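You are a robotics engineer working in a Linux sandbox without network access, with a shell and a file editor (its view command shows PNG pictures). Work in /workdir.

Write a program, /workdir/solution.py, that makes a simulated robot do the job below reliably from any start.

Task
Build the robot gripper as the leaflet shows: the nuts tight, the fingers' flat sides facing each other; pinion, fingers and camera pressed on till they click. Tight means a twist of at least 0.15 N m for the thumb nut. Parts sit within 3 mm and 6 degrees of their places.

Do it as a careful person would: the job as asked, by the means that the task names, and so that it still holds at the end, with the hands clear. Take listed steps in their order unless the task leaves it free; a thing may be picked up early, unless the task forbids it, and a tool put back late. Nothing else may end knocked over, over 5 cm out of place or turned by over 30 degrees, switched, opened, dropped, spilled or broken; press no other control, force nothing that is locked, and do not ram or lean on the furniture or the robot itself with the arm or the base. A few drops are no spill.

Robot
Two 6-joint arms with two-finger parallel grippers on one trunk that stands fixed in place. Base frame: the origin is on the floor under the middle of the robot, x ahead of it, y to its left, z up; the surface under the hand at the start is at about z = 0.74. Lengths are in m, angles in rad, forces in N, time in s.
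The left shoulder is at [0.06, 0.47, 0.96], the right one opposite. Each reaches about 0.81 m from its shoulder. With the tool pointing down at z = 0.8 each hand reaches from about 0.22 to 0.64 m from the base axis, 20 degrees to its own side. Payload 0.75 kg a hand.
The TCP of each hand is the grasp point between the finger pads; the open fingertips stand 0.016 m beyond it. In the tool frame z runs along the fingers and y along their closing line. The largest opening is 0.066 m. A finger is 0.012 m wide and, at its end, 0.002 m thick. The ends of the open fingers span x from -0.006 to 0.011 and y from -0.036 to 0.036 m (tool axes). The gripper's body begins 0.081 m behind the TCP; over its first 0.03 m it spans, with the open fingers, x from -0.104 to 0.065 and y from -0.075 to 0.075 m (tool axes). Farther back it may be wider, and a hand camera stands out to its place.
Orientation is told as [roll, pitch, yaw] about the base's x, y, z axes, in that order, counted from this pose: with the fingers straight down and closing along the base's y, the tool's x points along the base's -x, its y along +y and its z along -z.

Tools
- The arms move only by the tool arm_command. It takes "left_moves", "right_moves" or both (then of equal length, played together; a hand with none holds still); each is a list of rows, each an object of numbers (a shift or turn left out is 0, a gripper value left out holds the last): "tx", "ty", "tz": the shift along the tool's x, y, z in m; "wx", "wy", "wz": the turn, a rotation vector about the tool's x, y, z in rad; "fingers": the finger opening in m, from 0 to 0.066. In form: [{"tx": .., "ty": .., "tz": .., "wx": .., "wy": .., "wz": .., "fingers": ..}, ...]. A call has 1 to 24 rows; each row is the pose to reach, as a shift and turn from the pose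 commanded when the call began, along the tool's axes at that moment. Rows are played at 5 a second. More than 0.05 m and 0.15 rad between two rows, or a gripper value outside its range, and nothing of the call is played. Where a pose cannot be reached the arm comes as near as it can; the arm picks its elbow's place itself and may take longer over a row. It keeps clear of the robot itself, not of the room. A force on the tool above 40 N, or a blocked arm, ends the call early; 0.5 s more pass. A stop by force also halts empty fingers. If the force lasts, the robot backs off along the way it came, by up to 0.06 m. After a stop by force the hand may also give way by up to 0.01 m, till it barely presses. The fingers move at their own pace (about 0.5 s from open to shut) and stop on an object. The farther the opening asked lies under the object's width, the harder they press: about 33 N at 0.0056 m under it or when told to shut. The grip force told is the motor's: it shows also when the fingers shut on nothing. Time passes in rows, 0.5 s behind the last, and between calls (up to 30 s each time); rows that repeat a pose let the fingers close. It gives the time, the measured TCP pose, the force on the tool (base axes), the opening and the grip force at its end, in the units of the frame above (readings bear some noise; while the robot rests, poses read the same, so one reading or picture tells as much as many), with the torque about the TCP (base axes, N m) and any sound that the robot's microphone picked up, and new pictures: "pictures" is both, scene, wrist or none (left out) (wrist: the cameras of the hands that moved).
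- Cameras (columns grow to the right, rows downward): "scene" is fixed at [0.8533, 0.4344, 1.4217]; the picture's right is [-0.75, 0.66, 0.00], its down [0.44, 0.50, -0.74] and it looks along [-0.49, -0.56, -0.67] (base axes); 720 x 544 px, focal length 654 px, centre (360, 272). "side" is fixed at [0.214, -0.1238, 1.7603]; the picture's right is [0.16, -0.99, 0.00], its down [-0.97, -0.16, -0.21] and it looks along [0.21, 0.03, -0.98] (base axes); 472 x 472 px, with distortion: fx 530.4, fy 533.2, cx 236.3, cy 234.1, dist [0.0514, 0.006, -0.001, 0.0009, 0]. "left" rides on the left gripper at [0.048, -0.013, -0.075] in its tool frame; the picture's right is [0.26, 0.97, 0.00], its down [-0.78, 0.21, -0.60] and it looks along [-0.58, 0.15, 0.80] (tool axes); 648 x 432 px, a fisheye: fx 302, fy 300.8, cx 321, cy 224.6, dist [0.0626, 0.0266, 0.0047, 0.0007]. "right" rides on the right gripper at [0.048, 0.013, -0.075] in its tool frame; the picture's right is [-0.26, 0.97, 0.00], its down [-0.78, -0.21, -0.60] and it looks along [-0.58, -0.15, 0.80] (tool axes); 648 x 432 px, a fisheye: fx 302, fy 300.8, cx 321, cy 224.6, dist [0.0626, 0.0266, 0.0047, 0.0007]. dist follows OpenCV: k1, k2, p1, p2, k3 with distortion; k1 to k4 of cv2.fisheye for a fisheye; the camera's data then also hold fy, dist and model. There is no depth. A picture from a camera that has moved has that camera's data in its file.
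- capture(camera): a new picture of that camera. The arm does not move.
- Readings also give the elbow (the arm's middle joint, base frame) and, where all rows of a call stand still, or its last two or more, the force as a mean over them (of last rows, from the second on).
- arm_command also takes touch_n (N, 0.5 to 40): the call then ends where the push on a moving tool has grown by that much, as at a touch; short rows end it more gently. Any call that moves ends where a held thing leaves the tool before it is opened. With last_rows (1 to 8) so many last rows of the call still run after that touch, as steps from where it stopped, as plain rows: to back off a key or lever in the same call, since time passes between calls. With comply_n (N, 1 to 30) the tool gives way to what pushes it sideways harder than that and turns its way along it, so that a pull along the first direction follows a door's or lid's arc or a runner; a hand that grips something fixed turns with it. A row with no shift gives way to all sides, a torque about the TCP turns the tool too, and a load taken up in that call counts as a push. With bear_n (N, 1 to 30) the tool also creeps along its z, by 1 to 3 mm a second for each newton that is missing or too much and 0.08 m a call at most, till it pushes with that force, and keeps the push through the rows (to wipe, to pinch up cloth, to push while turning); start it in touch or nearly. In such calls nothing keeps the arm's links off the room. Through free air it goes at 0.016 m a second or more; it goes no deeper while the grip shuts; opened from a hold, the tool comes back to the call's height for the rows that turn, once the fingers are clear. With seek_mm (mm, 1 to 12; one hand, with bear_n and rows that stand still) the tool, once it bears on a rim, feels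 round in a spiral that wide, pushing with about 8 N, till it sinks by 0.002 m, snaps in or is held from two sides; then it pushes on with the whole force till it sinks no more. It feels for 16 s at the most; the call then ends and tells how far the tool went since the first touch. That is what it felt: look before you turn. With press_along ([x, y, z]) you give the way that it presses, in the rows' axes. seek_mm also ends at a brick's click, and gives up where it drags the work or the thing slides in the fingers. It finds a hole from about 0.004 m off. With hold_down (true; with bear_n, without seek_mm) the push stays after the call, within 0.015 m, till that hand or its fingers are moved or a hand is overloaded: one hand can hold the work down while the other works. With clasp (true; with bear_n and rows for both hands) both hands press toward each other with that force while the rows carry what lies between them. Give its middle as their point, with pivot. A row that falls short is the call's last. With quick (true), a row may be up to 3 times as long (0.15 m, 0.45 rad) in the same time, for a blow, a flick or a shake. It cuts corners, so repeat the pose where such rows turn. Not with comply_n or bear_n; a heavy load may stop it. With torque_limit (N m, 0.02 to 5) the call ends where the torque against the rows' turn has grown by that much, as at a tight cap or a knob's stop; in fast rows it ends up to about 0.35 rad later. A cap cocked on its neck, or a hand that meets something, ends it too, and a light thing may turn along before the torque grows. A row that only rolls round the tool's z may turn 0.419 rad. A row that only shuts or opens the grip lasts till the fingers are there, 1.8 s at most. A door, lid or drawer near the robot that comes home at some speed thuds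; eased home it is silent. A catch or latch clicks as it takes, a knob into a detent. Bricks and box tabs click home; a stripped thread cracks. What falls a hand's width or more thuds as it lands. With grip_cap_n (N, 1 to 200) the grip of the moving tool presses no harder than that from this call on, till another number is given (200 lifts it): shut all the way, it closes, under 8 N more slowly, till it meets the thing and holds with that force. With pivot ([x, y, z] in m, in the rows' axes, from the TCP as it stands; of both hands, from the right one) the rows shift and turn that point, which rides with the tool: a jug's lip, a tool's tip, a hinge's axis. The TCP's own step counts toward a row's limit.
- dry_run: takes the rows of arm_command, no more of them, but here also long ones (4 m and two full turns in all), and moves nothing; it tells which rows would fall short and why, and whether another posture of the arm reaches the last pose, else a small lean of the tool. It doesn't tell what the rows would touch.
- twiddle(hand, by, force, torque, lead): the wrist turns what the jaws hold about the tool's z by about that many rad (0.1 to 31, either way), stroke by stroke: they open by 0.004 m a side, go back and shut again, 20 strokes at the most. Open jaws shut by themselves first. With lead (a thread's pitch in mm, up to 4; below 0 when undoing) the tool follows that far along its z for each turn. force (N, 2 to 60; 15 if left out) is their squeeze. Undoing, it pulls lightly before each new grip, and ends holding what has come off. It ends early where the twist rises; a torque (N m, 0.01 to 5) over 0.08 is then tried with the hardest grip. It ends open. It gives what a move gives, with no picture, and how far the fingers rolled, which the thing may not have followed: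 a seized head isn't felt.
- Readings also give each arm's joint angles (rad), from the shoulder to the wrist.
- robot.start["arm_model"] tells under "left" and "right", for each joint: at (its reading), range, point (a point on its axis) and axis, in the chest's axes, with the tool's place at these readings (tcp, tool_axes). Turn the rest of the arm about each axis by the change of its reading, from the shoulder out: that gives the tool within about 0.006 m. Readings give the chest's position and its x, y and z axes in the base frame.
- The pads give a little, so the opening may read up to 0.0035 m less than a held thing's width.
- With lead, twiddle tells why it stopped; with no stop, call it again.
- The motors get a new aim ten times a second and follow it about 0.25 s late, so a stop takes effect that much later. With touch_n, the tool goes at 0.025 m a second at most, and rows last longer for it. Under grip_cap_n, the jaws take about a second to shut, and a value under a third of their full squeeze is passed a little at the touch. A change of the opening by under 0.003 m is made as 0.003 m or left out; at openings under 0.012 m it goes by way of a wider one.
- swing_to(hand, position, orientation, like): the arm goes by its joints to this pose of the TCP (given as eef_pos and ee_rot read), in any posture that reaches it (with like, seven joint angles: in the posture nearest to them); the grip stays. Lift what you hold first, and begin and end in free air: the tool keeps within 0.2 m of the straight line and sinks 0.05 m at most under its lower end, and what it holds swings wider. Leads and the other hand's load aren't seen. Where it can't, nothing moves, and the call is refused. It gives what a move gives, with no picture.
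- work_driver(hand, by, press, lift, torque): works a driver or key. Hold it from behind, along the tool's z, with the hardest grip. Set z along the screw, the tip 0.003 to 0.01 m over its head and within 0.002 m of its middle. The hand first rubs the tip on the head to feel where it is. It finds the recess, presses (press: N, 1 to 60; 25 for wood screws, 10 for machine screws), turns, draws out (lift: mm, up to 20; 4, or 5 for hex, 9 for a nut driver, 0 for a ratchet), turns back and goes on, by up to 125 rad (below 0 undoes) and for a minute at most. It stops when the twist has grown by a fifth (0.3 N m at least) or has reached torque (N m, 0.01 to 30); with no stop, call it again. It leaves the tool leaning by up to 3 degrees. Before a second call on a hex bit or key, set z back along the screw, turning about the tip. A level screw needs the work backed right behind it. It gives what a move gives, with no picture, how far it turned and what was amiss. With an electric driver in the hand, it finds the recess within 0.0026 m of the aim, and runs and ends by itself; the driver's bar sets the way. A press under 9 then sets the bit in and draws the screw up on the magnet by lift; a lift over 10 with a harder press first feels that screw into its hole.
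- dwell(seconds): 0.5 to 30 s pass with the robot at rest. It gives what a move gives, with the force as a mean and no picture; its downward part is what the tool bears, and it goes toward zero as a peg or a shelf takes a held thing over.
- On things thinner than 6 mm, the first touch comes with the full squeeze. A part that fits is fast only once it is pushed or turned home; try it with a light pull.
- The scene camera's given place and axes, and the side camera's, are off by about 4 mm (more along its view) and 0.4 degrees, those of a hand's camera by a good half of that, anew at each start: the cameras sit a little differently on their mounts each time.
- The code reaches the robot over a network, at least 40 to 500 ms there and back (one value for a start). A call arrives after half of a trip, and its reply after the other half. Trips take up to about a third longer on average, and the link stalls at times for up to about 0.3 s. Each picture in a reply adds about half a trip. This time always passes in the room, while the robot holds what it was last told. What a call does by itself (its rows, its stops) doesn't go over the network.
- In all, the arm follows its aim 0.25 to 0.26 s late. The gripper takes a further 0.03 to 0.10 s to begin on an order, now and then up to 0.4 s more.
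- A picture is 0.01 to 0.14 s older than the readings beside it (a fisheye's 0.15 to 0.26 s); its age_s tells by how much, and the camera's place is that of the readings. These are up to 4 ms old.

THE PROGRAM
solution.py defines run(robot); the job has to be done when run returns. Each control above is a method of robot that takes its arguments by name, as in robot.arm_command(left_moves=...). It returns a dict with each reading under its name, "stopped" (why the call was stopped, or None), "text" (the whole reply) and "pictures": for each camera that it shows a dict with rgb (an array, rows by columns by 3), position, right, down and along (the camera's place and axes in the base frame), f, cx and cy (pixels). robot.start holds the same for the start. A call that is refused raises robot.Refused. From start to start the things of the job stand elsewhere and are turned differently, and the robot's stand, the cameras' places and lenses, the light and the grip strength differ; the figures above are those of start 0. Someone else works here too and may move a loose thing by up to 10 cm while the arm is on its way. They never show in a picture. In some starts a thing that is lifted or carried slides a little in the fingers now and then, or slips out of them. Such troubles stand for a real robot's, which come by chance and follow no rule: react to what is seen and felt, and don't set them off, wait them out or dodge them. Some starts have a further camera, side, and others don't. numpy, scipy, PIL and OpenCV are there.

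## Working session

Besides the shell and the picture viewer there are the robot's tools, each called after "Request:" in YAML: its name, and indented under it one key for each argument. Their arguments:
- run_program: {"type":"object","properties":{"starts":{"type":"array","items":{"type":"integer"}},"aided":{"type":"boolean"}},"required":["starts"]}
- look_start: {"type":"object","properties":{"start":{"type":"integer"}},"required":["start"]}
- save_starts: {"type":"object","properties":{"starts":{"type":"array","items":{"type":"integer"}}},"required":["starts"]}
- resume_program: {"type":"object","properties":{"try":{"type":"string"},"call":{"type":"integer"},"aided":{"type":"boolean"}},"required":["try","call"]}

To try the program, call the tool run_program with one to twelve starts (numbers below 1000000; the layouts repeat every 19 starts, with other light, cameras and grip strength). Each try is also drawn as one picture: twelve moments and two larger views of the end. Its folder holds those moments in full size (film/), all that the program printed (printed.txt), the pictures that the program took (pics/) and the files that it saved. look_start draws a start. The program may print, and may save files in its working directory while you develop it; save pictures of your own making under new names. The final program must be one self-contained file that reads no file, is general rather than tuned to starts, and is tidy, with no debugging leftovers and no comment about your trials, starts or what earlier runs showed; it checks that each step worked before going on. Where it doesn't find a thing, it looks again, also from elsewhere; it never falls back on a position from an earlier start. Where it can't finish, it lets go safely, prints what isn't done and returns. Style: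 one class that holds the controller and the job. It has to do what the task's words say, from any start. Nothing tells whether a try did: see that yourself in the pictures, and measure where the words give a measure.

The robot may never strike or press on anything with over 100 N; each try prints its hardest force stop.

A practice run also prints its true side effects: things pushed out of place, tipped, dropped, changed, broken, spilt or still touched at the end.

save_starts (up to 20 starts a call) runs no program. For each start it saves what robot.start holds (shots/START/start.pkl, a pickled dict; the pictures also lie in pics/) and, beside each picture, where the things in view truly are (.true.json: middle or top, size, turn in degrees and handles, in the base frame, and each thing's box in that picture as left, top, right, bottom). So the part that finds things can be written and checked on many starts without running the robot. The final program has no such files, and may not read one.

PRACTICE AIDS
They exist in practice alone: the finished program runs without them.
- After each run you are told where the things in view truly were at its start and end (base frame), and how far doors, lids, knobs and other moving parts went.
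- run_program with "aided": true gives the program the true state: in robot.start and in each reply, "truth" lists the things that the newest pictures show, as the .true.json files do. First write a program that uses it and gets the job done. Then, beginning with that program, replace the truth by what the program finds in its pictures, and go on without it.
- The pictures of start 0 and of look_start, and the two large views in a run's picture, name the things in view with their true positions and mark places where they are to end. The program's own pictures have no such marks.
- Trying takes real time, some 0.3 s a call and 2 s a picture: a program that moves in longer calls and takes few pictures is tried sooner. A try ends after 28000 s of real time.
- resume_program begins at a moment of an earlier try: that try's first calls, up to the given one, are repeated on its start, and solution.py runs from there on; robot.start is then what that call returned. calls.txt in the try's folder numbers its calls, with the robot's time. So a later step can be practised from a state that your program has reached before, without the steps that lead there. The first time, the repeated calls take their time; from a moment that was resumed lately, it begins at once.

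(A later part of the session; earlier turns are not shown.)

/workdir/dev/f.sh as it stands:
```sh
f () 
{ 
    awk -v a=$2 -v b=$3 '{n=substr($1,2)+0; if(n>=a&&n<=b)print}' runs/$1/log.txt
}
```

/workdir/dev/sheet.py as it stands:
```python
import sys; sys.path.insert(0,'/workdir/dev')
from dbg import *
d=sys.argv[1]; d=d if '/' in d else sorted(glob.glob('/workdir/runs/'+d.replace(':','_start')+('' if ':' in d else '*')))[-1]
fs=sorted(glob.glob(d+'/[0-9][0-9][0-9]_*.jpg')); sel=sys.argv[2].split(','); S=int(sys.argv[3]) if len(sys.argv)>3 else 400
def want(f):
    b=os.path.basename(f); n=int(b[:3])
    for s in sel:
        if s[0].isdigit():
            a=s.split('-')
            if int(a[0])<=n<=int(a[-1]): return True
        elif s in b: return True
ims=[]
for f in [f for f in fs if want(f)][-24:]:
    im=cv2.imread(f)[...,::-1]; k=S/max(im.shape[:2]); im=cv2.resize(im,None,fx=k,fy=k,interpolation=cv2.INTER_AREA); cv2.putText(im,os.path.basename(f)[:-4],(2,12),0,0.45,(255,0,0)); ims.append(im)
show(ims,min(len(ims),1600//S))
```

```bash
cd /workdir; . dev/f.sh; f 042_start78 586 650 | cut -c1-170 | grep -v ' hold sup' | head -110
```

```text
[586 1616]   assembly sup 0.75 n 864 [ 0.9  1.5 -0.1  0.2  0.5 -0.1] #245
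[586 1616]   slider -1 y 7 fill 35/641 sup 0.57 n 222 [0.8 7.8 0. ] [0.  0.5 0.4] #246
[586 1616] TRY pad 5 [-0.5  0.8] aim [0. 0.] z -0.9 [ 0.2 -0.6 -0.2] enc 902.8 Fz 13.2 bias [-0.2 -0.2 -0.4] 
[587 1620]   assembly sup 0.75 n 866 [ 0.9  1.3 -0.  -0.   0.5 -0. ] #248
[587 1620]   slider -1 y 8 fill 9/641 sup 0.65 n 222 [0.8 8.4 0.1] [-0.1  0.5  0.1] #249
[587 1620] TRY pad 6 [ 0.  -1.7] aim [0. 0.] z -1.4 [ 0.2 -0.5 -0.3] enc 902.5 Fz 8.9 bias [-0.2  0.4 -0.4] 
[588 1622] PRESS 12 dz -6.1 F [2.7 2.9 5.8] 
[589 1623] PRESS 22 dz -6.8 F [ 5.3  5.3 20.8] 
[590 1625] PRESS 22 dz -6.9 F [ 5.6  6.1 23.6] 
[591 1626]   assembly sup 0.75 n 876 [ 0.7  1.2  0.2  0.   0.5 -0. ] #251
[591 1626]   slider -1 y 10 fill 105/689 sup 0.68 n 241 [0.3 9.6 0.1] [-0.  -0.   0.1] #252
[591 1626] HOME [-1.8 -2.2  8.7] [ 0.1 -0.  -0.4] F [-2.4 -3.5  0.8] False
[592 1629]   assembly sup 0.74 n 918 [ 0.7  1.2  0.2 -0.   0.6 -0. ] #254
[592 1629]   slider -1 y 13 fill 92/718 sup 0.67 n 258 [ 0.7 13.   0. ] [0.  0.2 0.3] #255
[592 1629] TRY pad 7 [-2.2  1.1] aim [0. 0.] z -3.0 [ 0.1  1.6 -0.2] enc 896.1 Fz 8.6 bias [ 0.5 -0.  -0.4] 
[593 1632] SINK left 13.3 F [-2.6 -2.1  9.2] [  0  20  16  -2 -14   4] 
[594 1633] PRESS 12 dz -0.6 F [ 3.7  5.3 12.5] 
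[595 1635] PRESS 22 dz -0.7 F [ 1.9  3.4 20.9] 
[596 1636] PRESS 22 dz -0.7 F [-0.3 -0.6 19.9] 
[597 1637]   assembly sup 0.72 n 962 [0.8 1.7 0.1 0.1 0.5 0. ] #257
[597 1637]   slider -1 y 13 fill 196/773 sup 0.65 n 263 [ 0.2 13.3  0.1] [-0.  -0.6  0.3] #258
[597 1637] HOME [-3.7  1.4 13.2] [ 0.1  2.1 -0.4] F [-1.4 -2.6  0.4] False
[598 1641]   assembly sup 0.72 n 837 [ 0.8  1.7 -0.4  0.1  0.6  0. ] #260
[598 1641]   slider -1 y 13 fill 47/641 sup 0.48 n 245 [ 0.7 13.5  0.1] [-0.1  0.   0.4] #261
[598 1641] TRY pad 8 [-1.1 -0.1] aim [0. 0.] z -0.6 [ 0.1  1.4 -0.2] enc 895.2 Fz 9.1 bias [ 0.8 -0.1 -0.4] 
[599 1644]   assembly sup 0.72 n 838 [1.3 1.9 0.1 0.1 0.4 0. ] #263
[599 1644]   slider -1 y 13 fill 38/594 sup 0.51 n 237 [ 0.6 13.7  0. ] [0.1 0.1 0.5] #264
[599 1644] TRY pad 9 [-0.9 -0.2] aim [0. 0.] z -3.7 [ 0.1  1.4 -0. ] enc 892.5 Fz 6.5 bias [ 1.1  0.1 -0.4] 
[601 1648] SINK left 9.6 F [-0.5  0.3 10.6] [ 4 25 13  8 -9 -4] 
[602 1650] PRESS 12 dz -6.9 F [-1.3 -1.9  3.5] 
[603 1651] PRESS 22 dz -25.5 F [ 2.2 -0.4  6.9] 
[604 1652]   assembly sup 0.70 n 718 [1.  1.8 0.4 0.1 0.5 0.1] #266
[604 1652]   slider -1 y 13 fill 553/934 sup 0.45 n 279 [ 0.2 14.   0. ] [ 0.  -0.5  0.3] #267
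[604 1652] HOME [ -3.7 -24.4 -16.1] [-1.5  2.6 -1.5] F [-4.8 -5.3 -0.8] False
[605 1656]   assembly sup 0.77 n 798 [ 1.4  2.3 -0.3  0.6  0.4  0. ] #269
[605 1656]   slider -1 y 13 fill -33/479 sup 0.38 n 147 [ 0.6 14.7 -0.1] [-0.1  0.1  0.4] #270
[605 1656] TRY pad 10 [2.7 0.5] aim [0.2 0. ] z 7.2 [ 0.3 -1.2  0.2] enc 902.7 Fz 16.5 bias [ 0.2 -0.  -0.4] 
[606 1660]   assembly sup 0.77 n 860 [0.9 2.  0.  0.3 0.5 0.1] #272
[606 1660]   slider -1 y 13 fill 68/503 sup 0.51 n 150 [ 0.8 14.5 -0.1] [-0.1  0.3  0.7] #273
[606 1660] TRY pad 11 [2.5 0.4] aim [0. 0.] z 0.9 [-0.1  0.  -0.3] enc 902.7 Fz 11.7 bias [ 0.1 -0.2 -0.4] 
[607 1664]   assembly sup 0.75 n 902 [ 1.4  2.1 -0.1  0.4  0.4  0.1] #275
[607 1664]   slider -1 y 13 fill 114/538 sup 0.49 n 183 [ 1.  14.4  0. ] [-0.1  0.8  1. ] #276
[607 1664] TRY pad 12 [ 0.9 -0.4] aim [0. 0.] z 0.8 [ 0.1 -1.2  0. ] enc 902.5 Fz 13.0 bias [-0.  -0.1 -0.4] 
[608 1667]   assembly sup 0.73 n 916 [ 1.   2.1 -0.1  0.4  0.8  0. ] #278
[608 1667]   slider -1 y 13 fill 108/572 sup 0.36 n 189 [-0.  14.3 -0.1] [ 0.  -0.3  0.2] #279
[608 1667] TRY pad 13 [-0.7 -3.3] aim [-0.2  0. ] z 0.9 [-0.4 -0.7 -0.3] enc 902.7 Fz 10.4 bias [ 0.2  1.1 -0.4] 
[609 1671]   assembly sup 0.79 n 925 [ 0.9  2.1  0.   0.4  0.7 -0. ] #281
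[609 1671]   slider -1 y 13 fill 180/595 sup 0.63 n 188 [ 0.6 14.2  0.1] [-0.1  0.2  0.3] #282
[609 1671] TRY pad 14 [-0.3  0.6] aim [-0.2  0. ] z 0.4 [-0.2 -0.3 -0.1] enc 902.4 Fz 13.5 bias [-0.   0.8 -0.4] 
[610 1674]   assembly sup 0.75 n 925 [0.7 1.9 0.  0.3 0.8 0.1] #284
[610 1674]   slider -1 y 13 fill 155/635 sup 0.62 n 221 [ 0.7 14.4  0. ] [-0.1  0.2  0.4] #285
[610 1674] TRY pad 15 [-0.2  1. ] aim [-0.2 -0.2] z 0.2 [0.2 0.  0.1] enc 902.4 Fz 12.2 bias [ 0.2  0.4 -0.4] 
[611 1678]   assembly sup 0.73 n 930 [0.9 2.1 0.1 0.2 0.8 0.2] #287
[611 1678]   slider -1 y 13 fill 172/626 sup 0.56 n 223 [ 0.8 14.1  0.1] [-0.1  0.1  0.5] #288
[611 1678] TRY pad 16 [-0.5  0.2] aim [-0.2 -0.2] z 0.2 [ 0.1 -0.4  0.1] enc 902.4 Fz 13.7 bias [ 0.3  0.2 -0.4] 
[612 1681]   assembly sup 0.73 n 917 [ 1.   2.1 -0.2  0.4  0.7  0. ] #290
[612 1681]   slider -1 y 13 fill 154/621 sup 0.51 n 222 [ 1.  14.1 -0. ] [0.1 0.4 0.8] #291
[612 1681] TRY pad 17 [-0.  -0.3] aim [ 0.  -0.5] z 0.6 [-0.2  0.1  0.2] enc 902.5 Fz 13.3 bias [ 0.3  0.1 -0.4] 
[613 1685]   assembly sup 0.77 n 920 [1.1 2.2 0.  0.2 0.6 0. ] #293
[613 1685]   slider -1 y 13 fill 256/680 sup 0.53 n 232 [ 0.9 14.1  0. ] [-0.   0.2  0.7] #294
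[613 1685] TRY pad 18 [-2.8 -0.1] aim [-0.2 -0.5] z 0.4 [-0.1  0.3  0. ] enc 902.6 Fz 9.2 bias [ 0.9 -0.  -0.4] 
[614 1688]   assembly sup 0.75 n 913 [ 1.   2.  -0.1  0.3  0.7 -0. ] #296
[614 1688]   slider -1 y 13 fill 106/571 sup 0.67 n 196 [ 1.  14.3  0.1] [-0.1  0.5  0.7] #297
[614 1688] TRY pad 19 [ 1.3 -0.8] aim [-0.2 -0.5] z 0.6 [-0.1 -0.3  0.2] enc 902.5 Fz 11.6 bias [ 0.7  0.1 -0.4] 
[615 1692]   assembly sup 0.73 n 930 [1.2 2.4 0.1 0.2 0.6 0.1] #299
[615 1692]   slider -1 y 13 fill 197/639 sup 0.61 n 221 [ 0.5 13.8  0. ] [-0.1  0.   0.2] #300
[615 1692] TRY pad 20 [-0.8  0.8] aim [-0.2 -0.5] z 0.1 [ 0.1  0.1 -0.1] enc 902.4 Fz 11.7 bias [ 0.7 -0.3 -0.4] 
[615 1692] TROUBLE the pad does not go on
[622 1710] inspect pad 1.01 rival 0.65 tilt 0 [-153. -251.   11.] #301
[622 1710] open end 0.78 1
[622 1710] MOVE pad right final [7, 8] elbow [np.float64(2.14), np.float64(1.04)] w 18 [ 0.  0. 11.]
[623 1717] hover 0.99 [-0.4  0.5  0.9 -0.3 -0.4 -2.1] #302
[623 1717] open end 1.62 1
[624 1719] down [-0.5  0.1 -1.5 -0.  -0.  -0.2]
[625 1720] shut right [ 0.4 -0.6 -0.7  0.1 -0.1  0.1] open 17.0 of 18.0 26.5
[626 1722] ck held13 626
[628 1730]   assembly sup 0.76 n 815 [ 1.1  1.3 -0.3 -0.1  0.3  0.1] #305
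[628 1730]   slider -1 y 13 fill 602/952 sup 0.65 n 303 [ 0.6 13.4 -0.1] [-0.1  0.   0.6] #306
[629 1733]   assembly sup 0.72 n 727 [ 1.3  1.3 -0.5  0.1  0.3  0.2] #308
[629 1733]   slider -1 y 13 fill 705/1054 sup 0.54 n 276 [ 0.6 13.5  0.2] [-0.1  0.4  0.6] #309
[629 1733] TRY pad 1 [-2.6 -0.5] aim [0. 0.] z 10.0 [ 0.5 -0.6 -0.4] enc 913.4 Fz 2.6 bias [ 1.8  0.4 -0.9] 
[630 1736]   assembly sup 0.76 n 640 [ 1.3  1.4 -0.5  0.   0.2  0.2] #311
[630 1736]   slider -1 y 13 fill 614/939 sup 0.50 n 222 [ 0.7 13.1  0.1] [-0.   0.2  0.7] #312
[630 1736] TRY pad 2 [-0.2  0.2] aim [0. 0.] z -6.3 [ 0.1 -0.2 -0.3] enc 897.0 Fz 3.3 bias [ 1.9  0.6 -0.9] 
[632 1740] SINK left 0.3 F [-5.3 -6.1  4.8] [ 0 21  8  2 -7 -3] 
[633 1742] PRESS 12 dz -0.1 F [-2.6 -2.4  7.3] 
[634 1743] PRESS 22 dz -0.3 F [ 7.9  7.3 22.5] 
[635 1745] PRESS 22 dz -0.3 F [-4.3 -3.5 18. ] 
[636 1746]   assembly sup 0.71 n 665 [ 1.2  1.2 -0.3  0.   0.2  0.2] #314
[636 1746]   slider -1 y 13 fill 580/848 sup 0.57 n 181 [ 0.2 12.9  0.1] [-0.  -0.2  0.4] #315
[636 1746] HOME [-0.3  0.   0.1] [-0.6 -0.3 -0.6] F [-7.1 -7.1 -3.2] False
[639 1750]   assembly sup 0.74 n 1117 [1.8 1.7 1.1 0.2 0.2 0.1] #316
[639 1750]   slider -1 y 13 fill 1004/1412 sup 0.67 n 304 [ 0.4 13.1  0.1] [-0.2 -0.1  0.5] #317
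[639 1750]   slider 1 y 0 fill 610/782 sup 0.55 n 241 [ 0.4  0.1 -0.1] [-0.2 -0.3 -0.7] #318
[639 1750] PLACED pad sup 0.79 n 122 fill 0.81 [0.2 0.4 0.7] [ 0.1  0.1 -0.5] #319
[640 1756]   assembly sup 0.70 n 1463 [ 1.3  0.9 -0.9 -0.3  0.2  0.1] #320
[640 1756]   slider -1 y 13 fill 1444/1643 sup 0.73 n 291 [ 0.2 12.9 -0. ] [ 0.4 -0.5  0.3] #321
[641 1758] down [-1.   0.1 -1.7 -0.  -0.2  0.2]
[642 1759]   assembly sup 0.65 n 1338 [ 1.7  1.3 -0.1 -0.2  0.   0. ] #322
[643 1760] NUDGE right 13.1 ahead -0.2 open 18.0 
[645 1763]   assembly sup 0.69 n 1497 [ 1.7  1.2  0.3 -0.2  0.1  0. ] #323
[645 1763]   slider -1 y 5 fill 1444/1688 sup 0.62 n 304 [0.2 5.4 0.3] [ 0.2 -0.6  0.1] #324
[646 1766]   assembly sup 0.68 n 1504 [ 1.4  1.4  0.  -0.2  0.2  0.1] #325
[646 1766]   slider -1 y 5 fill 1386/1636 sup 0.78 n 295 [ 0.4  5.3 -0.1] [ 0.4 -0.6  0.2] #326
[647 1769] down [-0.5 -0.5 -0.6  0.2  0.   0.1]
[648 1770]   assembly sup 0.64 n 1326 [ 1.6  1.3 -0.  -0.3  0.1  0.1] #327
[650 1772]   assembly sup 0.64 n 1323 [ 1.7  1.1  0.  -0.2  0.1  0. ] #328
```

```bash
cd /workdir; cat > /tmp/drift.py <<'E'
import glob,re,numpy as np,collections
S=collections.defaultdict(list)
for f in sorted(glob.glob('runs/03[7-9]_*/log.txt')+glob.glob('runs/04[02]_*/log.txt')):
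    last=None; seq=[]
    for l in open(f):
        m=re.search(r'assembly sup (\S+) n (\d+) \[([^\]]*)\]',l)
        if m: last=np.array(m.group(3).split(),float)
        m=re.search(r'TRY (\w+) (\d+)',l)
        if m:
            if int(m.group(2))==1 and seq: S[seq[0][0]].append((f.split('/')[1],seq[0][2],len(seq),seq[-1][1])); seq=[]
            seq.append((m.group(1),last,l.split()[0]))
    if seq: S[seq[0][0]].append((f.split('/')[1],seq[0][2],len(seq),seq[-1][1]))
for k,v in S.items():
    n=np.array([x[2] for x in v]); t=np.array([np.hypot(*x[3][3:5]) for x in v])
    print(k,len(v),'landings',np.percentile(n,[50,75,90,100]),'tilt',np.percentile(t,[50,90,100]).round(1))
    for x,tt in zip(v,t):
        if x[2]>=9: print('    ',x[0],x[1],x[2],x[3])
E
python /tmp/drift.py
```

```text
servo 36 landings [2. 2. 3. 4.] tilt [0.1 0.3 0.4]
track 36 landings [2.  3.  3.5 5. ] tilt [0.  0.9 1.3]
pinion 36 landings [3. 4. 5. 8.] tilt [0.3 0.6 0.7]
rack 72 landings [2. 2. 3. 8.] tilt [0.4 0.8 1.7]
keeper 74 landings [ 2.  3.  4. 20.] tilt [0.4 0.8 1.1]
     037_start36 [190 20 [-0.2  0.9  0.   0.3 -0.3 -0.1]
     042_start89 [211 14 [ 0.3  0.5 -0.5 -0.2  0.2  0.1]
nut 145 landings [2. 2. 2. 5.] tilt [0.5 1.  2.8]
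finger 72 landings [2. 3. 4. 6.] tilt [0.2 0.6 1.6]
pad 79 landings [ 2.   3.  17.6 20. ] tilt [0.2 0.7 3.5]
     037_start30 [657 20 [ 2.  -1.6  0.2 -0.   0.2 -0. ]
     040_start60 [634 20 [ 2.6 -1.  -0.7 -0.   0.   0.2]
     040_start74 [576 20 [ 1.7  0.  -0.  -0.3  0.1 -0. ]
     040_start74 [658 20 [ 1.2  0.4  0.   0.   0.3 -0.1]
     040_start74 [704 20 [ 2.6  0.8 -0.   0.1 -0.2  0.1]
     040_start93 [670 17 [ 4.5  0.3  0.6 -0.2 -1.9  0. ]
     042_start78 [582 20 [1.2 2.4 0.1 0.2 0.6 0.1]
     042_start91 [618 20 [ 2.   0.6  0.   0.  -1.8 -0.1]
     042_start91 [650 20 [ 4.1  0.1  0.8 -0.4 -3.5 -0.3]
     042_start91 [682 16 [ 0.5 -0.2  0.2 -0.4  0.1  0.6]
camera 35 landings [ 2.  2.  3. 20.] tilt [0.3 0.7 3.9]
     042_start91 [730 20 [ 3.9  0.8  0.4 -0.2 -3.9 -0.1]
```

```bash
cd /workdir; . dev/f.sh; f 042_start78 570 586 | cut -c1-170; python dev/sheet.py 042:78 227-246 320
```

```text
[570 1567]   assembly sup 0.76 n 1244 [ 1.   0.5  0.1  0.1  0.2 -0.3] #221
[570 1567]   slider -1 y 3 fill 936/1288 sup 0.65 n 427 [ 0.3  2.9 -0.2] [-0.1 -0.   0.2] #222
[570 1567]   slider 1 y 0 fill 881/1151 sup 0.66 n 384 [ 0.3 -0.1 -0.1] [-0.2 -0.1 -1. ] #223
[570 1567] PLACED finger sup 0.69 n 280 fill 0.81 [ 0.3  0.1 -0.2] [-0.1 -0.1 -1.3] #224
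[570 1567] DONE 12 finger cpu 113 mem 240
[570 1567] ck done12 570
[571 1572] inspect pad 0.76 rival 0.00 tilt 84 [ 128. -255.   19.] #225
[572 1577] inspect pad 0.81 rival 0.75 tilt 0 [ 129. -264.    1.] #226
[572 1577] open end 1.51 2
[572 1577] MOVE pad right final [8, 8] elbow [np.float64(1.11), np.float64(1.06)] w 12 [ 0.  0. 11.]
[573 1584] hover 0.67 [ 2.4  0.8  1.3  2.  -4.5 -1.9] #227
[573 1584] open end 1.52 1
[574 1586] down [ 2.  -0.8 -0.8  0.3  0.2  0.2]
[576 1589] down [-1.7  0.7  1.   0.   0.1 -0.3]
[578 1592] down [-1.2  0.1  0.5  0.  -0.2 -0.2]
[579 1593] shut right [ 0.4 -0.2  0.6 -0.1  0.3 -0.1] open 10.9 of 12.0 25.8
[580 1595]   hold sup 0.54 n 89 in 0.92 [-2.5  0.1 -3.3  0.7  3.7  0.1] #228
[580 1595] ck held13 580
[581 1599]   hold sup 0.45 n 110 in 0.89 [-0.5  0.1 -0.1  0.   2.6 -0.2] #229
[581 1599]   assembly sup 0.74 n 1089 [ 0.7  0.6 -0.2  0.1  0.3 -0.3] #230
[581 1599]   slider -1 y 3 fill 412/893 sup 0.66 n 308 [-0.   3.1 -0. ] [-0.   0.1 -0.3] #231
[582 1602]   hold sup 0.46 n 113 in 0.89 [-0.1  0.   0.1  0.1  0.6 -0.3] #232
[582 1602]   assembly sup 0.75 n 915 [ 0.5  1.  -0.1  0.2  0.3 -0.3] #233
[582 1602]   slider -1 y 3 fill 289/740 sup 0.64 n 232 [-0.1  3.4 -0. ] [-0.1 -0.2 -0.3] #234
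[582 1602] TRY pad 1 [-1.1 -0.1] aim [0. 0.] z 9.4 [ 0.2  0.1 -0.3] enc 910.4 Fz 4.2 bias [ 1.  -0.2 -0.4] 
[583 1606]   hold sup 0.44 n 114 in 0.82 [-0.1  0.1  0.1  0.1  0.3 -0.3] #235
[583 1606]   assembly sup 0.75 n 816 [ 0.6  1.3 -0.2  0.3  0.5 -0.2] #236
[583 1606]   slider -1 y 4 fill 61/599 sup 0.57 n 195 [ 0.6  4.1 -0. ] [-0.1  0.1  0.1] #237
[583 1606] TRY pad 2 [1.6 1.1] aim [0. 0.] z 1.9 [ 0.2 -0.6 -0.1] enc 902.7 Fz 11.5 bias [-0.  -0.7 -0.4] 
[584 1609]   hold sup 0.44 n 113 in 0.90 [ 0.1  0.   0.2  0.2 -0.  -0.2] #238
[584 1609]   assembly sup 0.74 n 828 [ 0.6  1.6 -0.1  0.2  0.5 -0.2] #239
[584 1609]   slider -1 y 4 fill 65/633 sup 0.45 n 212 [ 0.6  4.6 -0.1] [ 0.  -0.1  0.2] #240
[584 1609] TRY pad 3 [ 0.3 -0.8] aim [0. 0.] z 2.0 [ 0.5 -0.1 -0.3] enc 902.9 Fz 11.0 bias [-0.1 -0.3 -0.4] 
[585 1613]   hold sup 0.47 n 114 in 0.89 [ 0.1  0.   0.1  0.2 -0.3 -0.2] #241
[585 1613]   assembly sup 0.75 n 820 [ 0.6  1.5 -0.1  0.3  0.5 -0.2] #242
[585 1613]   slider -1 y 7 fill 6/594 sup 0.54 n 219 [1.2 7.2 0. ] [-0.   0.8  0.7] #243
[585 1613] TRY pad 4 [ 1.  -0.8] aim [0.  0.2] z 2.2 [ 0.3 -0.5 -0.2] enc 903.1 Fz 11.1 bias [-0.4  0.1 -0.4] 
[586 1616]   hold sup 0.49 n 114 in 0.91 [ 0.4 -0.1  1.   0.1 -0.7 -0.1] #244
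[586 1616]   assembly sup 0.75 n 864 [ 0.9  1.5 -0.1  0.2  0.5 -0.1] #245
[586 1616]   slider -1 y 7 fill 35/641 sup 0.57 n 222 [0.8 7.8 0. ] [0.  0.5 0.4] #246
[586 1616] TRY pad 5 [-0.5  0.8] aim [0. 0.] z -0.9 [ 0.2 -0.6 -0.2] enc 902.8 Fz 13.2 bias [-0.2 -0.2 -0.4] 
```

View /workdir/tmp/a.png

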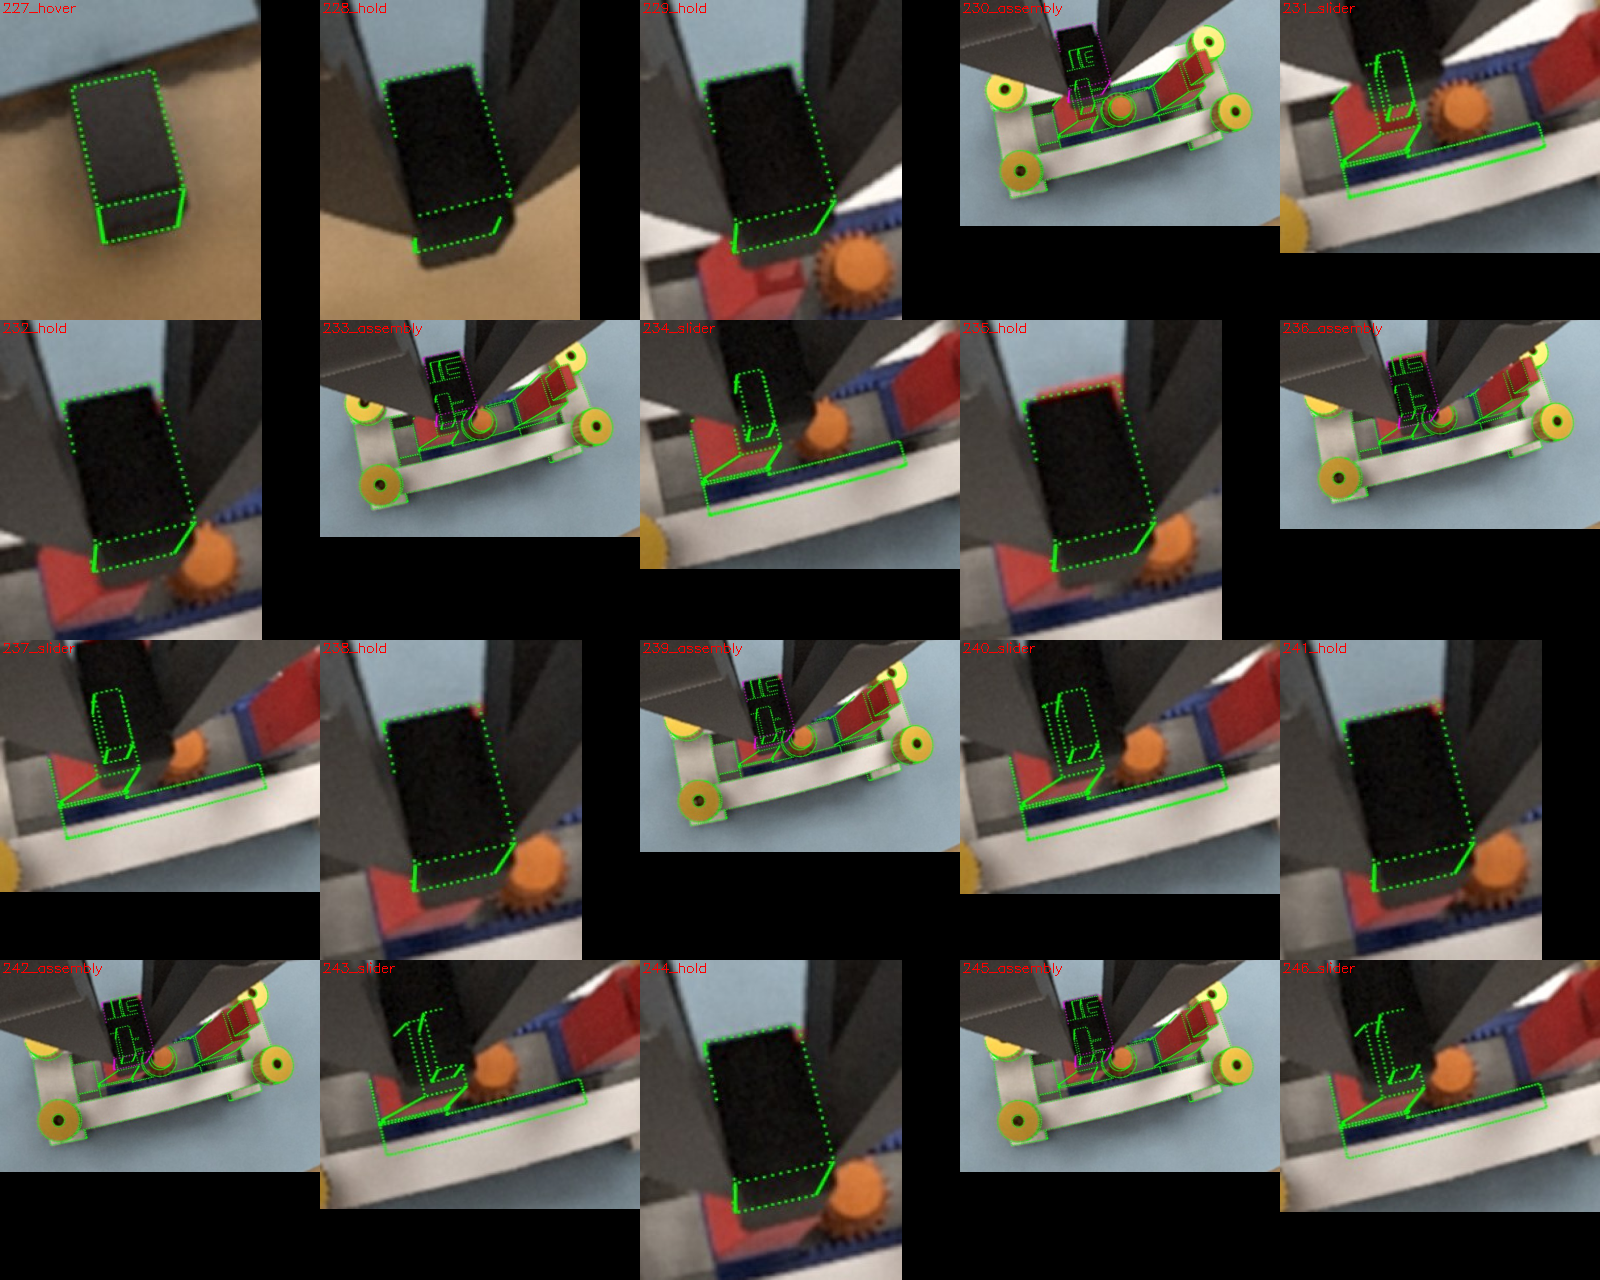

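```bash
cd /workdir; cat src/h_hand.py; sed -n '/^def fit(/,/^def make_patch/p' src/b_vision.py
```

```text
from g_plan import *


class Handler(Planner):

    # ------------------------------------------------------------ taking and putting down

    def come_down(self, arm, tool):
        """Move in along the fingers to a pose, and anew with a correction if the hand ends too far off."""
        correction = np.zeros(3)
        for attempt in range(3):
            goal = tool @ shift(correction)
            if attempt:
                self.glide(arm, goal @ shift((0, 0, -0.025)), rest=1)
            near = goal @ shift((0, 0, -0.007))
            self.follow(arm, self.straight(arm, arm.tool, near, 0.012) + self.straight(arm, near, goal, 0.0025))
            error = move(inverse(tool) @ arm.tool, PADS) - PADS
            self.note('down', arm, tool)
            if not 2 * MM < np.linalg.norm(error) < 10 * MM or error[2] < -6 * MM:
                break
            correction = np.minimum(correction - 0.5 * error, (np.inf, np.inf, MM))
            correction += tool[2, :3] * max(0, -MM - tool[2, :3] @ correction)
        return np.linalg.norm(error) < 4 * MM

    def grasp(self, part, plan):
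        """Check the part from just above, close on it, lift it and see how it sits in the fingers."""
        arm, kind, things = self.use(plan.arm), part.kind, self.obstacles(part)
        grip, halfway = (inverse(part.pose) @ slanted(part.pose @ plan.grip, plan.slant * share) for share in (1, 0.5))
        width = plan.width + SLANT_WIDTH * np.linalg.norm(plan.slant)
        gap = next((gap for gap in (0.012, 0.008, 0.0039) if self.fits(kind, part.pose, grip, width, things, gap)), 0.002)
        view = self.look_from(arm, part.pose @ grip @ shift((0, 0, -0.035)), fingers=min(WIDEST, width + 2 * gap))
        seen = self.refit(view, kind, part.pose, (0.003, 0.003, 0.001, 0.03, 0.03, 0.001 if kind.round else 0.08), things)
        self.note('hover', view, seen, part)
        part.shunned.append((arm, plan.index))
        if seen.score < 0.45:
            raise Trouble(f'the {kind.name} is not where it was seen')
        part.pose = seen.pose
        if kind.name == 'pad' and self.find_open_end(part, [view]):
            part.shunned, part.failures = [], part.failures - 1
            raise Trouble('the pad lies the other way round')
        if not self.come_down(arm, part.pose @ grip):
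            raise Trouble(f'the hand met something beside the {kind.name}')
        self.work_fingers(arm, 0)
        self.note('shut', arm, part.pose @ grip, plan)
        if not plan.width - 0.0055 < arm.opening < width + 0.001:
            raise Trouble(f'the fingers did not close on the {kind.name} as they should')
        lay = inverse(arm.tool) @ part.pose
        point, spin = move(lay @ plan.grip, PADS), turn_vector(turn_onto((lay @ plan.grip)[:3, 1], Y))
        holds = [nudged(lay, np.r_[0, -point[1], 0, spin * share], point) for share in (1, 0.5, 0)]
        arm.load = Rec(kind=kind, part=part, hold=holds[0], grip=halfway, width=plan.width, support=0.65, job=None)
        self.parts = [other for other in self.parts if other is not part]
        self.glide(arm, self.raised(arm, arm.tool, 0.035), rest=1, pictures='wrist')
        self.check_hold(arm, self.hand_view(arm), holds[1:] if np.linalg.norm(spin) > 0.1 else [])

    def check_hold(self, arm, view, guesses=()):
        """Measure how the part sits in the fingers; it may have slid or turned between them, and a nut may be upside down.

        The picture tells a small part's distance poorly, so a change of that alone is not believed."""
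        load, kind, shape = arm.load, arm.load.kind, arm.load.kind.shape
        others = [(other, inverse(view.tool) @ M) for other, M in self.obstacles()]
        bodies, sights, spread = [(shape, np.eye(4))], [(view, arm.mount)], (0.002, 0.0003, 0.001, 0.01, 0.03, 0.01)
        fits = [fit(bodies, guess, sights, spread, (4, 3, 2, 1.5, 1, 1), None, others) for guess in [load.hold, *guesses]]
        if max(item.support for item in fits) < 0.8 * load.support:
            for x, z, a in itertools.product((0, -0.003, 0.003), (0, -0.004, 0.004), (0, -0.12, 0.12, -0.3, 0.3)):
                guess = nudged(load.hold, np.array([x, 0, z, 0, a, 0]), PADS)
                fits.append(fit(bodies, guess, sights, np.multiply(spread, 2), (7, 5, 3, 2, 1.5, 1, 1), None, others))
        found = max(fits, key=lambda item: item.support + 0.03 * (item is fits[0]) - 0.3 * angle_of(inverse(load.hold) @ item.pose)
                    + 0.4 * contrast(view, arm.mount, shape, item.pose, kind.colour).inside)
        if kind.name == 'nut':
            for z in np.arange(-6, 7, 2) * MM + shape.high[2]:
                other = fit(bodies, found.pose @ pose(rot_x(np.pi), UP * z), sights, spread, (4, 3, 2, 1.5, 1, 1), None, others)
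                if other.support > max(0.6, found.support + 0.12):
                    found = other
                    break
        self.note('hold', view, arm, found)
        middle = move(found.pose, shape.middle)
        slid, sight = middle - move(load.hold, shape.middle), unit(middle - arm.mount[:3, 3])
        unsure = 1.2 * MM if kind.name == 'pad' else 0.5 * MM * bool(load.job and shape.radius < 0.02)
        only_depth = np.linalg.norm(np.cross(slid, sight)) < unsure
        load.hold, load.support = shift(-sight * (slid @ sight) * only_depth) @ found.pose, found.support
        if found.support < 0.25 or angle_of(load.hold @ load.grip) > 0.6:
            raise Trouble(f'the {kind.name} sits badly in the fingers')

    def put_down(self, arm, place):
        """Set the held part on the mat and leave it."""
        load = arm.load
        self.travel(arm, shift((0, 0, 0.015)) @ place @ inverse(load.hold), rest=1, pictures='wrist')
        if load.support > 0.25:
            self.check_hold(arm, self.hand_view(arm))
        self.glide(arm, shift((0, 0, -MM)) @ place @ inverse(load.hold), 0.003)
        self.let_go(arm, 0.004)

    def stow(self, arm):
        """Put the held part on a free spot of the mat, as nearly as it is held as it can rest."""
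        load, kind, things, options = arm.load, arm.load.kind, self.obstacles(), []
        R = (arm.tool @ load.hold)[:3, :3]
        up = R @ kind.ups[np.argmax(kind.ups @ R[2])]
        for spot, a, rise in itertools.product(self.free_spots(load.part), np.arange(24) * np.pi / 12, (0, 0.004, 0.012)):
            place = laid(kind.shape, rot_z(a) @ turn_onto(up, UP) @ R, spot[:2], self.base[2, 3] + rise)
            tool = place @ inverse(load.hold)
            options.append((min(strain(arm, backward(arm.shoulder, tool)), 99) + 300 * rise, place, tool))
        options.sort(key=lambda option: option[0])
        load.support = 0
        self.put_down(arm, next((place for _, place, tool in options if self.clearance(
            arm, tool, min(WIDEST, arm.opening + 0.01), things, False) > 0), options[0][1]))

    def let_go(self, arm, gap):
        load, opening = arm.load, max(arm.opening, arm.load.width)
        load.part.pose, arm.load = arm.tool @ load.hold, None
        self.parts.append(load.part)
        self.work_fingers(arm, min(WIDEST, opening + 2 * gap))
        self.glide(arm, arm.tool @ shift((0, 0, -0.03)))

    def pick_part(self, step):
        """A loose part for a step, just seen from near by."""
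        kind = self.kit[step.name]
        for surveys in range(4):
            loose = [part for part in self.parts if part.kind is kind and not part.step]
            if loose and (surveys or not self.lacking(kind) and any(part.failures < 3 for part in loose)):
                part = min(loose, key=lambda part: part.failures + np.linalg.norm((part.pose - self.base @ step.place)[:3, 3]))
                if self.inspect(part):
                    return part
                self.decoys.append((kind, move(part.pose, kind.shape.middle)))
            self.survey()
        raise Trouble(f'no {kind.name} was found')

    def carry(self, part, plan):
        """Take a part up and, unless the plan is to fit it, put it down on its new spot."""
        self.note('move', part, plan)
        self.grasp(part, plan)
        if plan.slant.any():
            self.stow(plan.arm)
            part.shunned = []
        elif not plan.final:
            self.put_down(plan.arm, plan.place)
            part.pose, part.shunned = plan.rest, []

    def fetch(self, step):
        """Bring a part into a hand that can fit it; gives that arm and the part's goal in the base's axes."""
        part = self.pick_part(step)
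        part.failures += 1
        for _ in range(6):
            plan = self.plan(part, step)
            if plan is None and not self.clear_round(part):
                part.failures += 2
                raise Trouble(f'no grip takes the {step.name} to its place')
            if plan:
                self.carry(part, plan)
                if plan.final:
                    return plan.arm, inverse(self.base) @ shift(-UP * part.kind.drop) @ plan.place
            if not self.inspect(part):
                break
        raise Trouble(f'the {step.name} could not be brought to hand')

    def last_step_for(self, part):
        return [step for step in self.steps if step.name == part.kind.name][-1]

    def put_aside(self, part):
        """Move a loose part to a free spot of the mat; tells whether a hand could get at it."""
        part.failures += 1
        if not self.inspect(part):
            self.survey()
            raise Trouble(f'the {part.kind.name} is not where it was seen')
        plan = self.plan(part, self.last_step_for(part), False)
        if plan:
            self.carry(part, plan)
            part.handy, part.failures = True, 0
        return bool(plan)

    def clear_round(self, part):
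        """Move the nearest loose neighbour of a part away; tells whether there was one."""
        gaps = [(distance_between(part.kind.shape, part.pose, other.kind.shape, other.pose, 0.05), k)
                for k, other in enumerate(self.parts) if other is not part and not other.step]
        return any(self.put_aside(other) for other in [self.parts[k] for gap, k in sorted(gaps) if gap < 0.05])

    def bring_forward(self):
        """Move loose parts from behind the base to the front while the hands can still get at them."""
        for part in [part for part in self.parts if not part.step and not part.handy and part.failures < 6]:
            part.handy = not self.gets_hemmed_in(part, self.last_step_for(part)) or self.put_aside(part)
def fit(bodies, M, sights, spread, sigmas, colour=None, others=()):
    """Refine the pose M of a rigid group of (shape, pose) on the edges in some (view, camera pose).

    spread: how far M may be off, in shift and turn. sigmas: search widths in pixels, round by round;
    with a colour, those over 2 go by that colour's contour. others: (shape, pose) that may stand in front."""
    start, middle = M, move(bodies[0][1], bodies[0][0].middle)
    prior = np.diag(1 / np.asarray(spread, float) ** 2)
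    seen, known, support, count = [], np.zeros((6, 6)), 0.0, 0
    for round_, sigma in enumerate(sigmas):
        if round_ % 3 == 0:
            seen = [piece for view, camera in sights for piece in seen_pieces(bodies, M, view, camera, others, colour)]
        about = move(M, middle)
        known, pull, support, count = np.zeros((6, 6)), np.zeros(6), 0.0, 0
        for view, camera, points, tangents, edge, outward in seen:
            to_camera = inverse(camera) @ M
            px, normal, gain = edge_lines(view, move(to_camera, points), tangents @ to_camera[:3, :3].T)
            if colour and sigma > 2:
                side = np.sign((gain * (outward @ to_camera[:3, :3].T)).sum(1))
                offset, weight = colour_offsets(view, px, normal * side[:, None], colour, sigma)
                offset, weight = offset * side, weight * side ** 2
            else:
                offset, weight = edge_offsets(view, px, normal, edge, sigma)
            support += (weight * np.exp(-0.5 * (offset / 0.7) ** 2)).sum()
            count += len(px)
            weight = weight / (1 + (offset / (0.6 * sigma)) ** 2) / max(2, sigma) ** 2 * 2
            gain = gain @ camera[:3, :3].T
            J = np.hstack([gain, np.cross(move(M, points) - about, gain)])
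            known += J.T @ (J * weight[:, None])
            pull += J.T @ (weight * offset)
        gone = np.r_[about - move(start, middle), turn_vector(M[:3, :3] @ start[:3, :3].T)]
        M = nudged(M, np.linalg.solve(known + prior, pull - prior @ gone), about)
    return Rec(pose=M, known=known, support=support / (count + 10), count=count)


def seen_pieces(bodies, M, view, camera, others, colour):
    """The edge points that a view shows of each body of a group, in the group's axes."""
    back = inverse(camera)
    placed = [(shape, back @ M @ N, 0.3 * MM) for shape, N in bodies]
    front = view.covers + [(shape, back @ N, MM) for shape, N in others]
    for k, (shape, N) in enumerate(bodies):
        i = seen_edges(view, shape, placed[k][1], front + placed[:k] + placed[k + 1:])
        if len(i):
            outward = contour_sides(shape, inverse(placed[k][1])[:3, 3], i) @ N[:3, :3].T if colour else None
            yield view, camera, move(N, shape.points[i]), shape.tangents[i] @ N[:3, :3].T, shape.edge[i], outward


def paint(canvas, shape, M, focal, value=1, grow=0):
    """Draw the silhouette of a shape at M into the middle of a pinhole picture."""
    points = move(M, shape.corners)
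    px = points[:, :2] / np.maximum(points[:, 2:], 0.004) * focal + (len(canvas) - 1) / 2
    px = np.clip(px * 16, -3e5, 3e5).astype(np.int32)
    for solid in shape.slices:
        if points[solid, 2].max() > 0.004:
            hull = cv2.convexHull(px[solid])
            cv2.fillConvexPoly(canvas, hull, value, cv2.LINE_8, 4)
            if grow:
                cv2.polylines(canvas, [hull], True, value, 2 * grow, cv2.LINE_8, 4)
    return canvas


def make_patch(view, camera, point, half, size, others=()):
```

```bash
cd /workdir; . dev/f.sh; f 042_start89 180 232 | cut -c1-150 | grep -v assembly
```

```text
[183 528] inspect keeper 1.00 rival 0.50 tilt 0 [-124.   88.    2.] #106
[183 528] MOVE keeper right final [0, 0] elbow [np.float64(0.96), np.float64(0.73)] w 15 [0.  0.  3.5]
[185 540] hover 1.01 [ 3.1 -3.  -0.3  0.3  0.   0.4] #107
[186 542] down [ 0.3  0.4 -0.   0.1 -0.1  0.2]
[187 543] shut right [-0.   0.8  0.2 -0.  -0.1  0.2] open 0.0 of 15.0 25.7
[187 543] TROUBLE the fingers did not close on the keeper as they should
[191 554] inspect keeper 0.79 rival 0.79 tilt 90 [ 87. 214.  20.] #108
[192 562] inspect keeper 0.91 rival 0.59 tilt 0 [ 89. 216.  14.] #109
[192 562] MOVE keeper left down [8, 8] elbow [np.float64(0.61), np.float64(1.51)] w 15 [ 0.  15.   3.5]
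[194 576] hover 0.84 [-0.1 -0.4  0.  -0.1  0.  -0.1] #110
[195 578] down [ 1.5 -0.8 -2.1  0.5  0.1 -0. ]
[197 581] down [-0.1  0.1  0.8 -0.   0.1 -0. ]
[198 582] shut left [ 1.4 -1.1  1.   0.3  0.4  0.1] open 13.6 of 15.0 33.2
[199 584]   hold sup 0.84 n 191 in 0.76 [-0.2 -0.2 -0.3  0.2  0.2 -0.3] #111
[200 587]   hold sup 0.90 n 160 in 0.76 [ 0.2 -0.5  0.5 -0.   0.   0.1] #112
[204 594] inspect keeper 1.11 rival 0.55 tilt 0 [-136.  170.    2.] #113
[204 594] MOVE keeper right final [7, 8] elbow [np.float64(0.63), np.float64(0.88)] w 15 [0.  0.  3.5]
[206 604] hover 1.07 [-1.3 -1.6  1.7 -2.6  1.3 -0.1] #114
[207 606] down [ 0.3  1.   0.3 -0.1  0.   0.3]
[208 608] shut right [ 1.7  1.9  0.5 -0.4  0.5  0.2] open 14.0 of 15.0 33.3
[209 609]   hold sup 0.75 n 256 in 0.79 [-0.7 -1.8 -2.1  0.8  0.2  0.5] #115
[209 609] ck held5 209
[210 613]   hold sup 0.78 n 280 in 0.94 [-0.2 -1.2 -0.7  0.3  0.4 -0.1] #116
[211 616]   hold sup 0.81 n 281 in 0.95 [-0.  -0.4 -0.2  0.1  0.4 -0.1] #118
[211 616] TRY keeper 1 [-0.4 -1.2] aim [0. 0.] z 7.1 [ 0.   0.5 -0.4] enc 842.8 Fz 3.2 bias [0.3 0.7 1.3] 
[212 619]   hold sup 0.86 n 243 in 0.97 [ 0.   0.6  0.3  0.   0.4 -0.1] #120
[212 619] TRY keeper 2 [-1.   0.8] aim [0. 0.] z -3.5 [0.1 0.  0.1] enc 831.1 Fz 4.6 bias [0.8 0.5 1.3] 
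[213 621] SINK left 7.0 F [0.9 0.7 9.9] [ 0 23  7  3 -2 -2] 
[214 624]   hold sup 0.85 n 230 in 0.96 [ 0.3  1.4  2.2 -0.   0.2 -0.1] #122
[214 624] TRY keeper 3 [0.6 1.3] aim [0. 0.] z -2.2 [ 0.2  0.3 -0.3] enc 831.2 Fz 4.4 bias [0.7 0.6 1.3] 
[215 627]   hold sup 0.87 n 220 in 0.96 [ 0.   0.6  0.6  0.2  0.2 -0.1] #124
[215 627] TRY keeper 4 [0.7 1. ] aim [0. 0.] z -1.7 [ 0.3 -0.1  0. ] enc 830.6 Fz 6.8 bias [0.5 0.4 1.3] 
[216 630]   hold sup 0.87 n 186 in 0.94 [ 0.1  0.4  0.4  0.3 -0.  -0.1] #126
[216 630] TRY keeper 5 [1.8 1.1] aim [ 0.  -0.2] z -1.1 [ 0.4 -0.4  0.2] enc 830.3 Fz 9.0 bias [-0.1  0.1  1.3] 
[217 634]   hold sup 0.88 n 207 in 0.95 [-0.1  0.2 -0.2  0.1  0.1  0.1] #128
[217 634] TRY keeper 6 [-0.2 -0.8] aim [ 0.  -0.2] z -1.6 [ 0.2 -0.  -0. ] enc 830.0 Fz 6.1 bias [-0.1  0.4  1.3] 
[218 637]   hold sup 0.90 n 179 in 0.94 [ 0.1  0.4  0.5  0.1  0.  -0.1] #130
[218 637] TRY keeper 7 [-1.6  0.7] aim [0. 0.] z -0.9 [ 0.4  0.  -0.4] enc 830.2 Fz 5.5 bias [0.5 0.3 1.3] 
[219 640]   hold sup 0.87 n 211 in 0.93 [-0.1 -0.2 -0.2  0.1  0.1  0.1] #132
[219 640] TRY keeper 8 [ 0.  -0.3] aim [0. 0.] z -1.4 [-0.  -0.2  0.4] enc 830.1 Fz 8.4 bias [0.5 0.3 1.3] 
[220 643]   hold sup 0.90 n 184 in 0.94 [ 0.  -0.  -0.   0.1 -0.  -0. ] #134
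[220 643] TRY keeper 9 [-0.2  0.5] aim [0.  0.2] z -1.1 [ 0.2 -0.2 -0.1] enc 830.2 Fz 6.3 bias [0.6 0.2 1.3] 
[221 646]   hold sup 0.88 n 180 in 0.96 [ 0.1 -0.   0.4  0.5 -0.  -0.1] #136
[221 646] TRY keeper 10 [1.5 0.4] aim [0.5 0. ] z -0.9 [ 0.5 -0.  -0.2] enc 830.7 Fz 6.8 bias [0.3 0.1 1.3] 
[222 650]   hold sup 0.91 n 179 in 0.96 [-0.   0.3 -0.1  0.1 -0.1  0.1] #138
[222 650] TRY keeper 11 [0.4 1.1] aim [0.2 0. ] z -1.0 [ 0.2 -0.1  0.3] enc 830.4 Fz 6.5 bias [ 0.2 -0.2  1.3] 
[223 653]   hold sup 0.90 n 177 in 0.96 [ 0.   0.   0.4  0.3 -0.  -0. ] #140
[223 653] TRY keeper 12 [ 1.1 -0.7] aim [ 0.5 -0.2] z -0.9 [ 0.4  0.2 -0.3] enc 830.1 Fz 8.9 bias [-0.  -0.   1.3] 
[224 656]   hold sup 0.92 n 177 in 0.96 [ 0.   0.3  0.   0.1 -0.  -0. ] #142
[224 656] TRY keeper 13 [-0.7  1.4] aim [0. 0.] z -0.7 [0.4 0.2 0.2] enc 830.2 Fz 8.2 bias [ 0.3 -0.4  1.3] 
[225 659]   hold sup 0.92 n 153 in 0.97 [ 0.  -0.1  0.  -0.1 -0.   0. ] #144
[225 659] TRY keeper 14 [-0.8 -1.5] aim [ 0.  -0.2] z -5.2 [-0.3  0.4 -0.1] enc 826.0 Fz 2.3 bias [0.5 0.  1.3] 
[226 661] SINK left 2.9 F [ 0.5 -0.5  4.4] [ 2 17  4  1  2 -1] 
[227 662]   hold sup 0.91 n 171 in 0.97 [-0.  -0.3 -0.1  0.1  0.1  0. ] #146
[227 662] HOME [-0.4 -1.5  3.2] [ 0.   0.4 -0.3] F [ 1.7  1.  -0.5] False
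[230 667]   slider -1 y 2 fill 579/735 sup 0.67 n 245 [-0.4  2.2 -0.1] [ 0.  -0.2 -0.6] #149
[230 667]   slider 1 y 0 fill 714/881 sup 0.72 n 213 [-0.3  0.1  0. ] [ 0.  -0.3 -0.1] #150
[230 667] PLACED keeper sup 0.91 n 193 fill 0.46 [0.2 0.  1.2] [ 0.6  0.2 -0. ] #151
[230 667] DONE 5 keeper cpu 91 mem 241
[230 667] ck done5 230
[231 670] inspect keeper 0.92 rival 0.71 tilt 10 [-69. 138.   3.] #152
```

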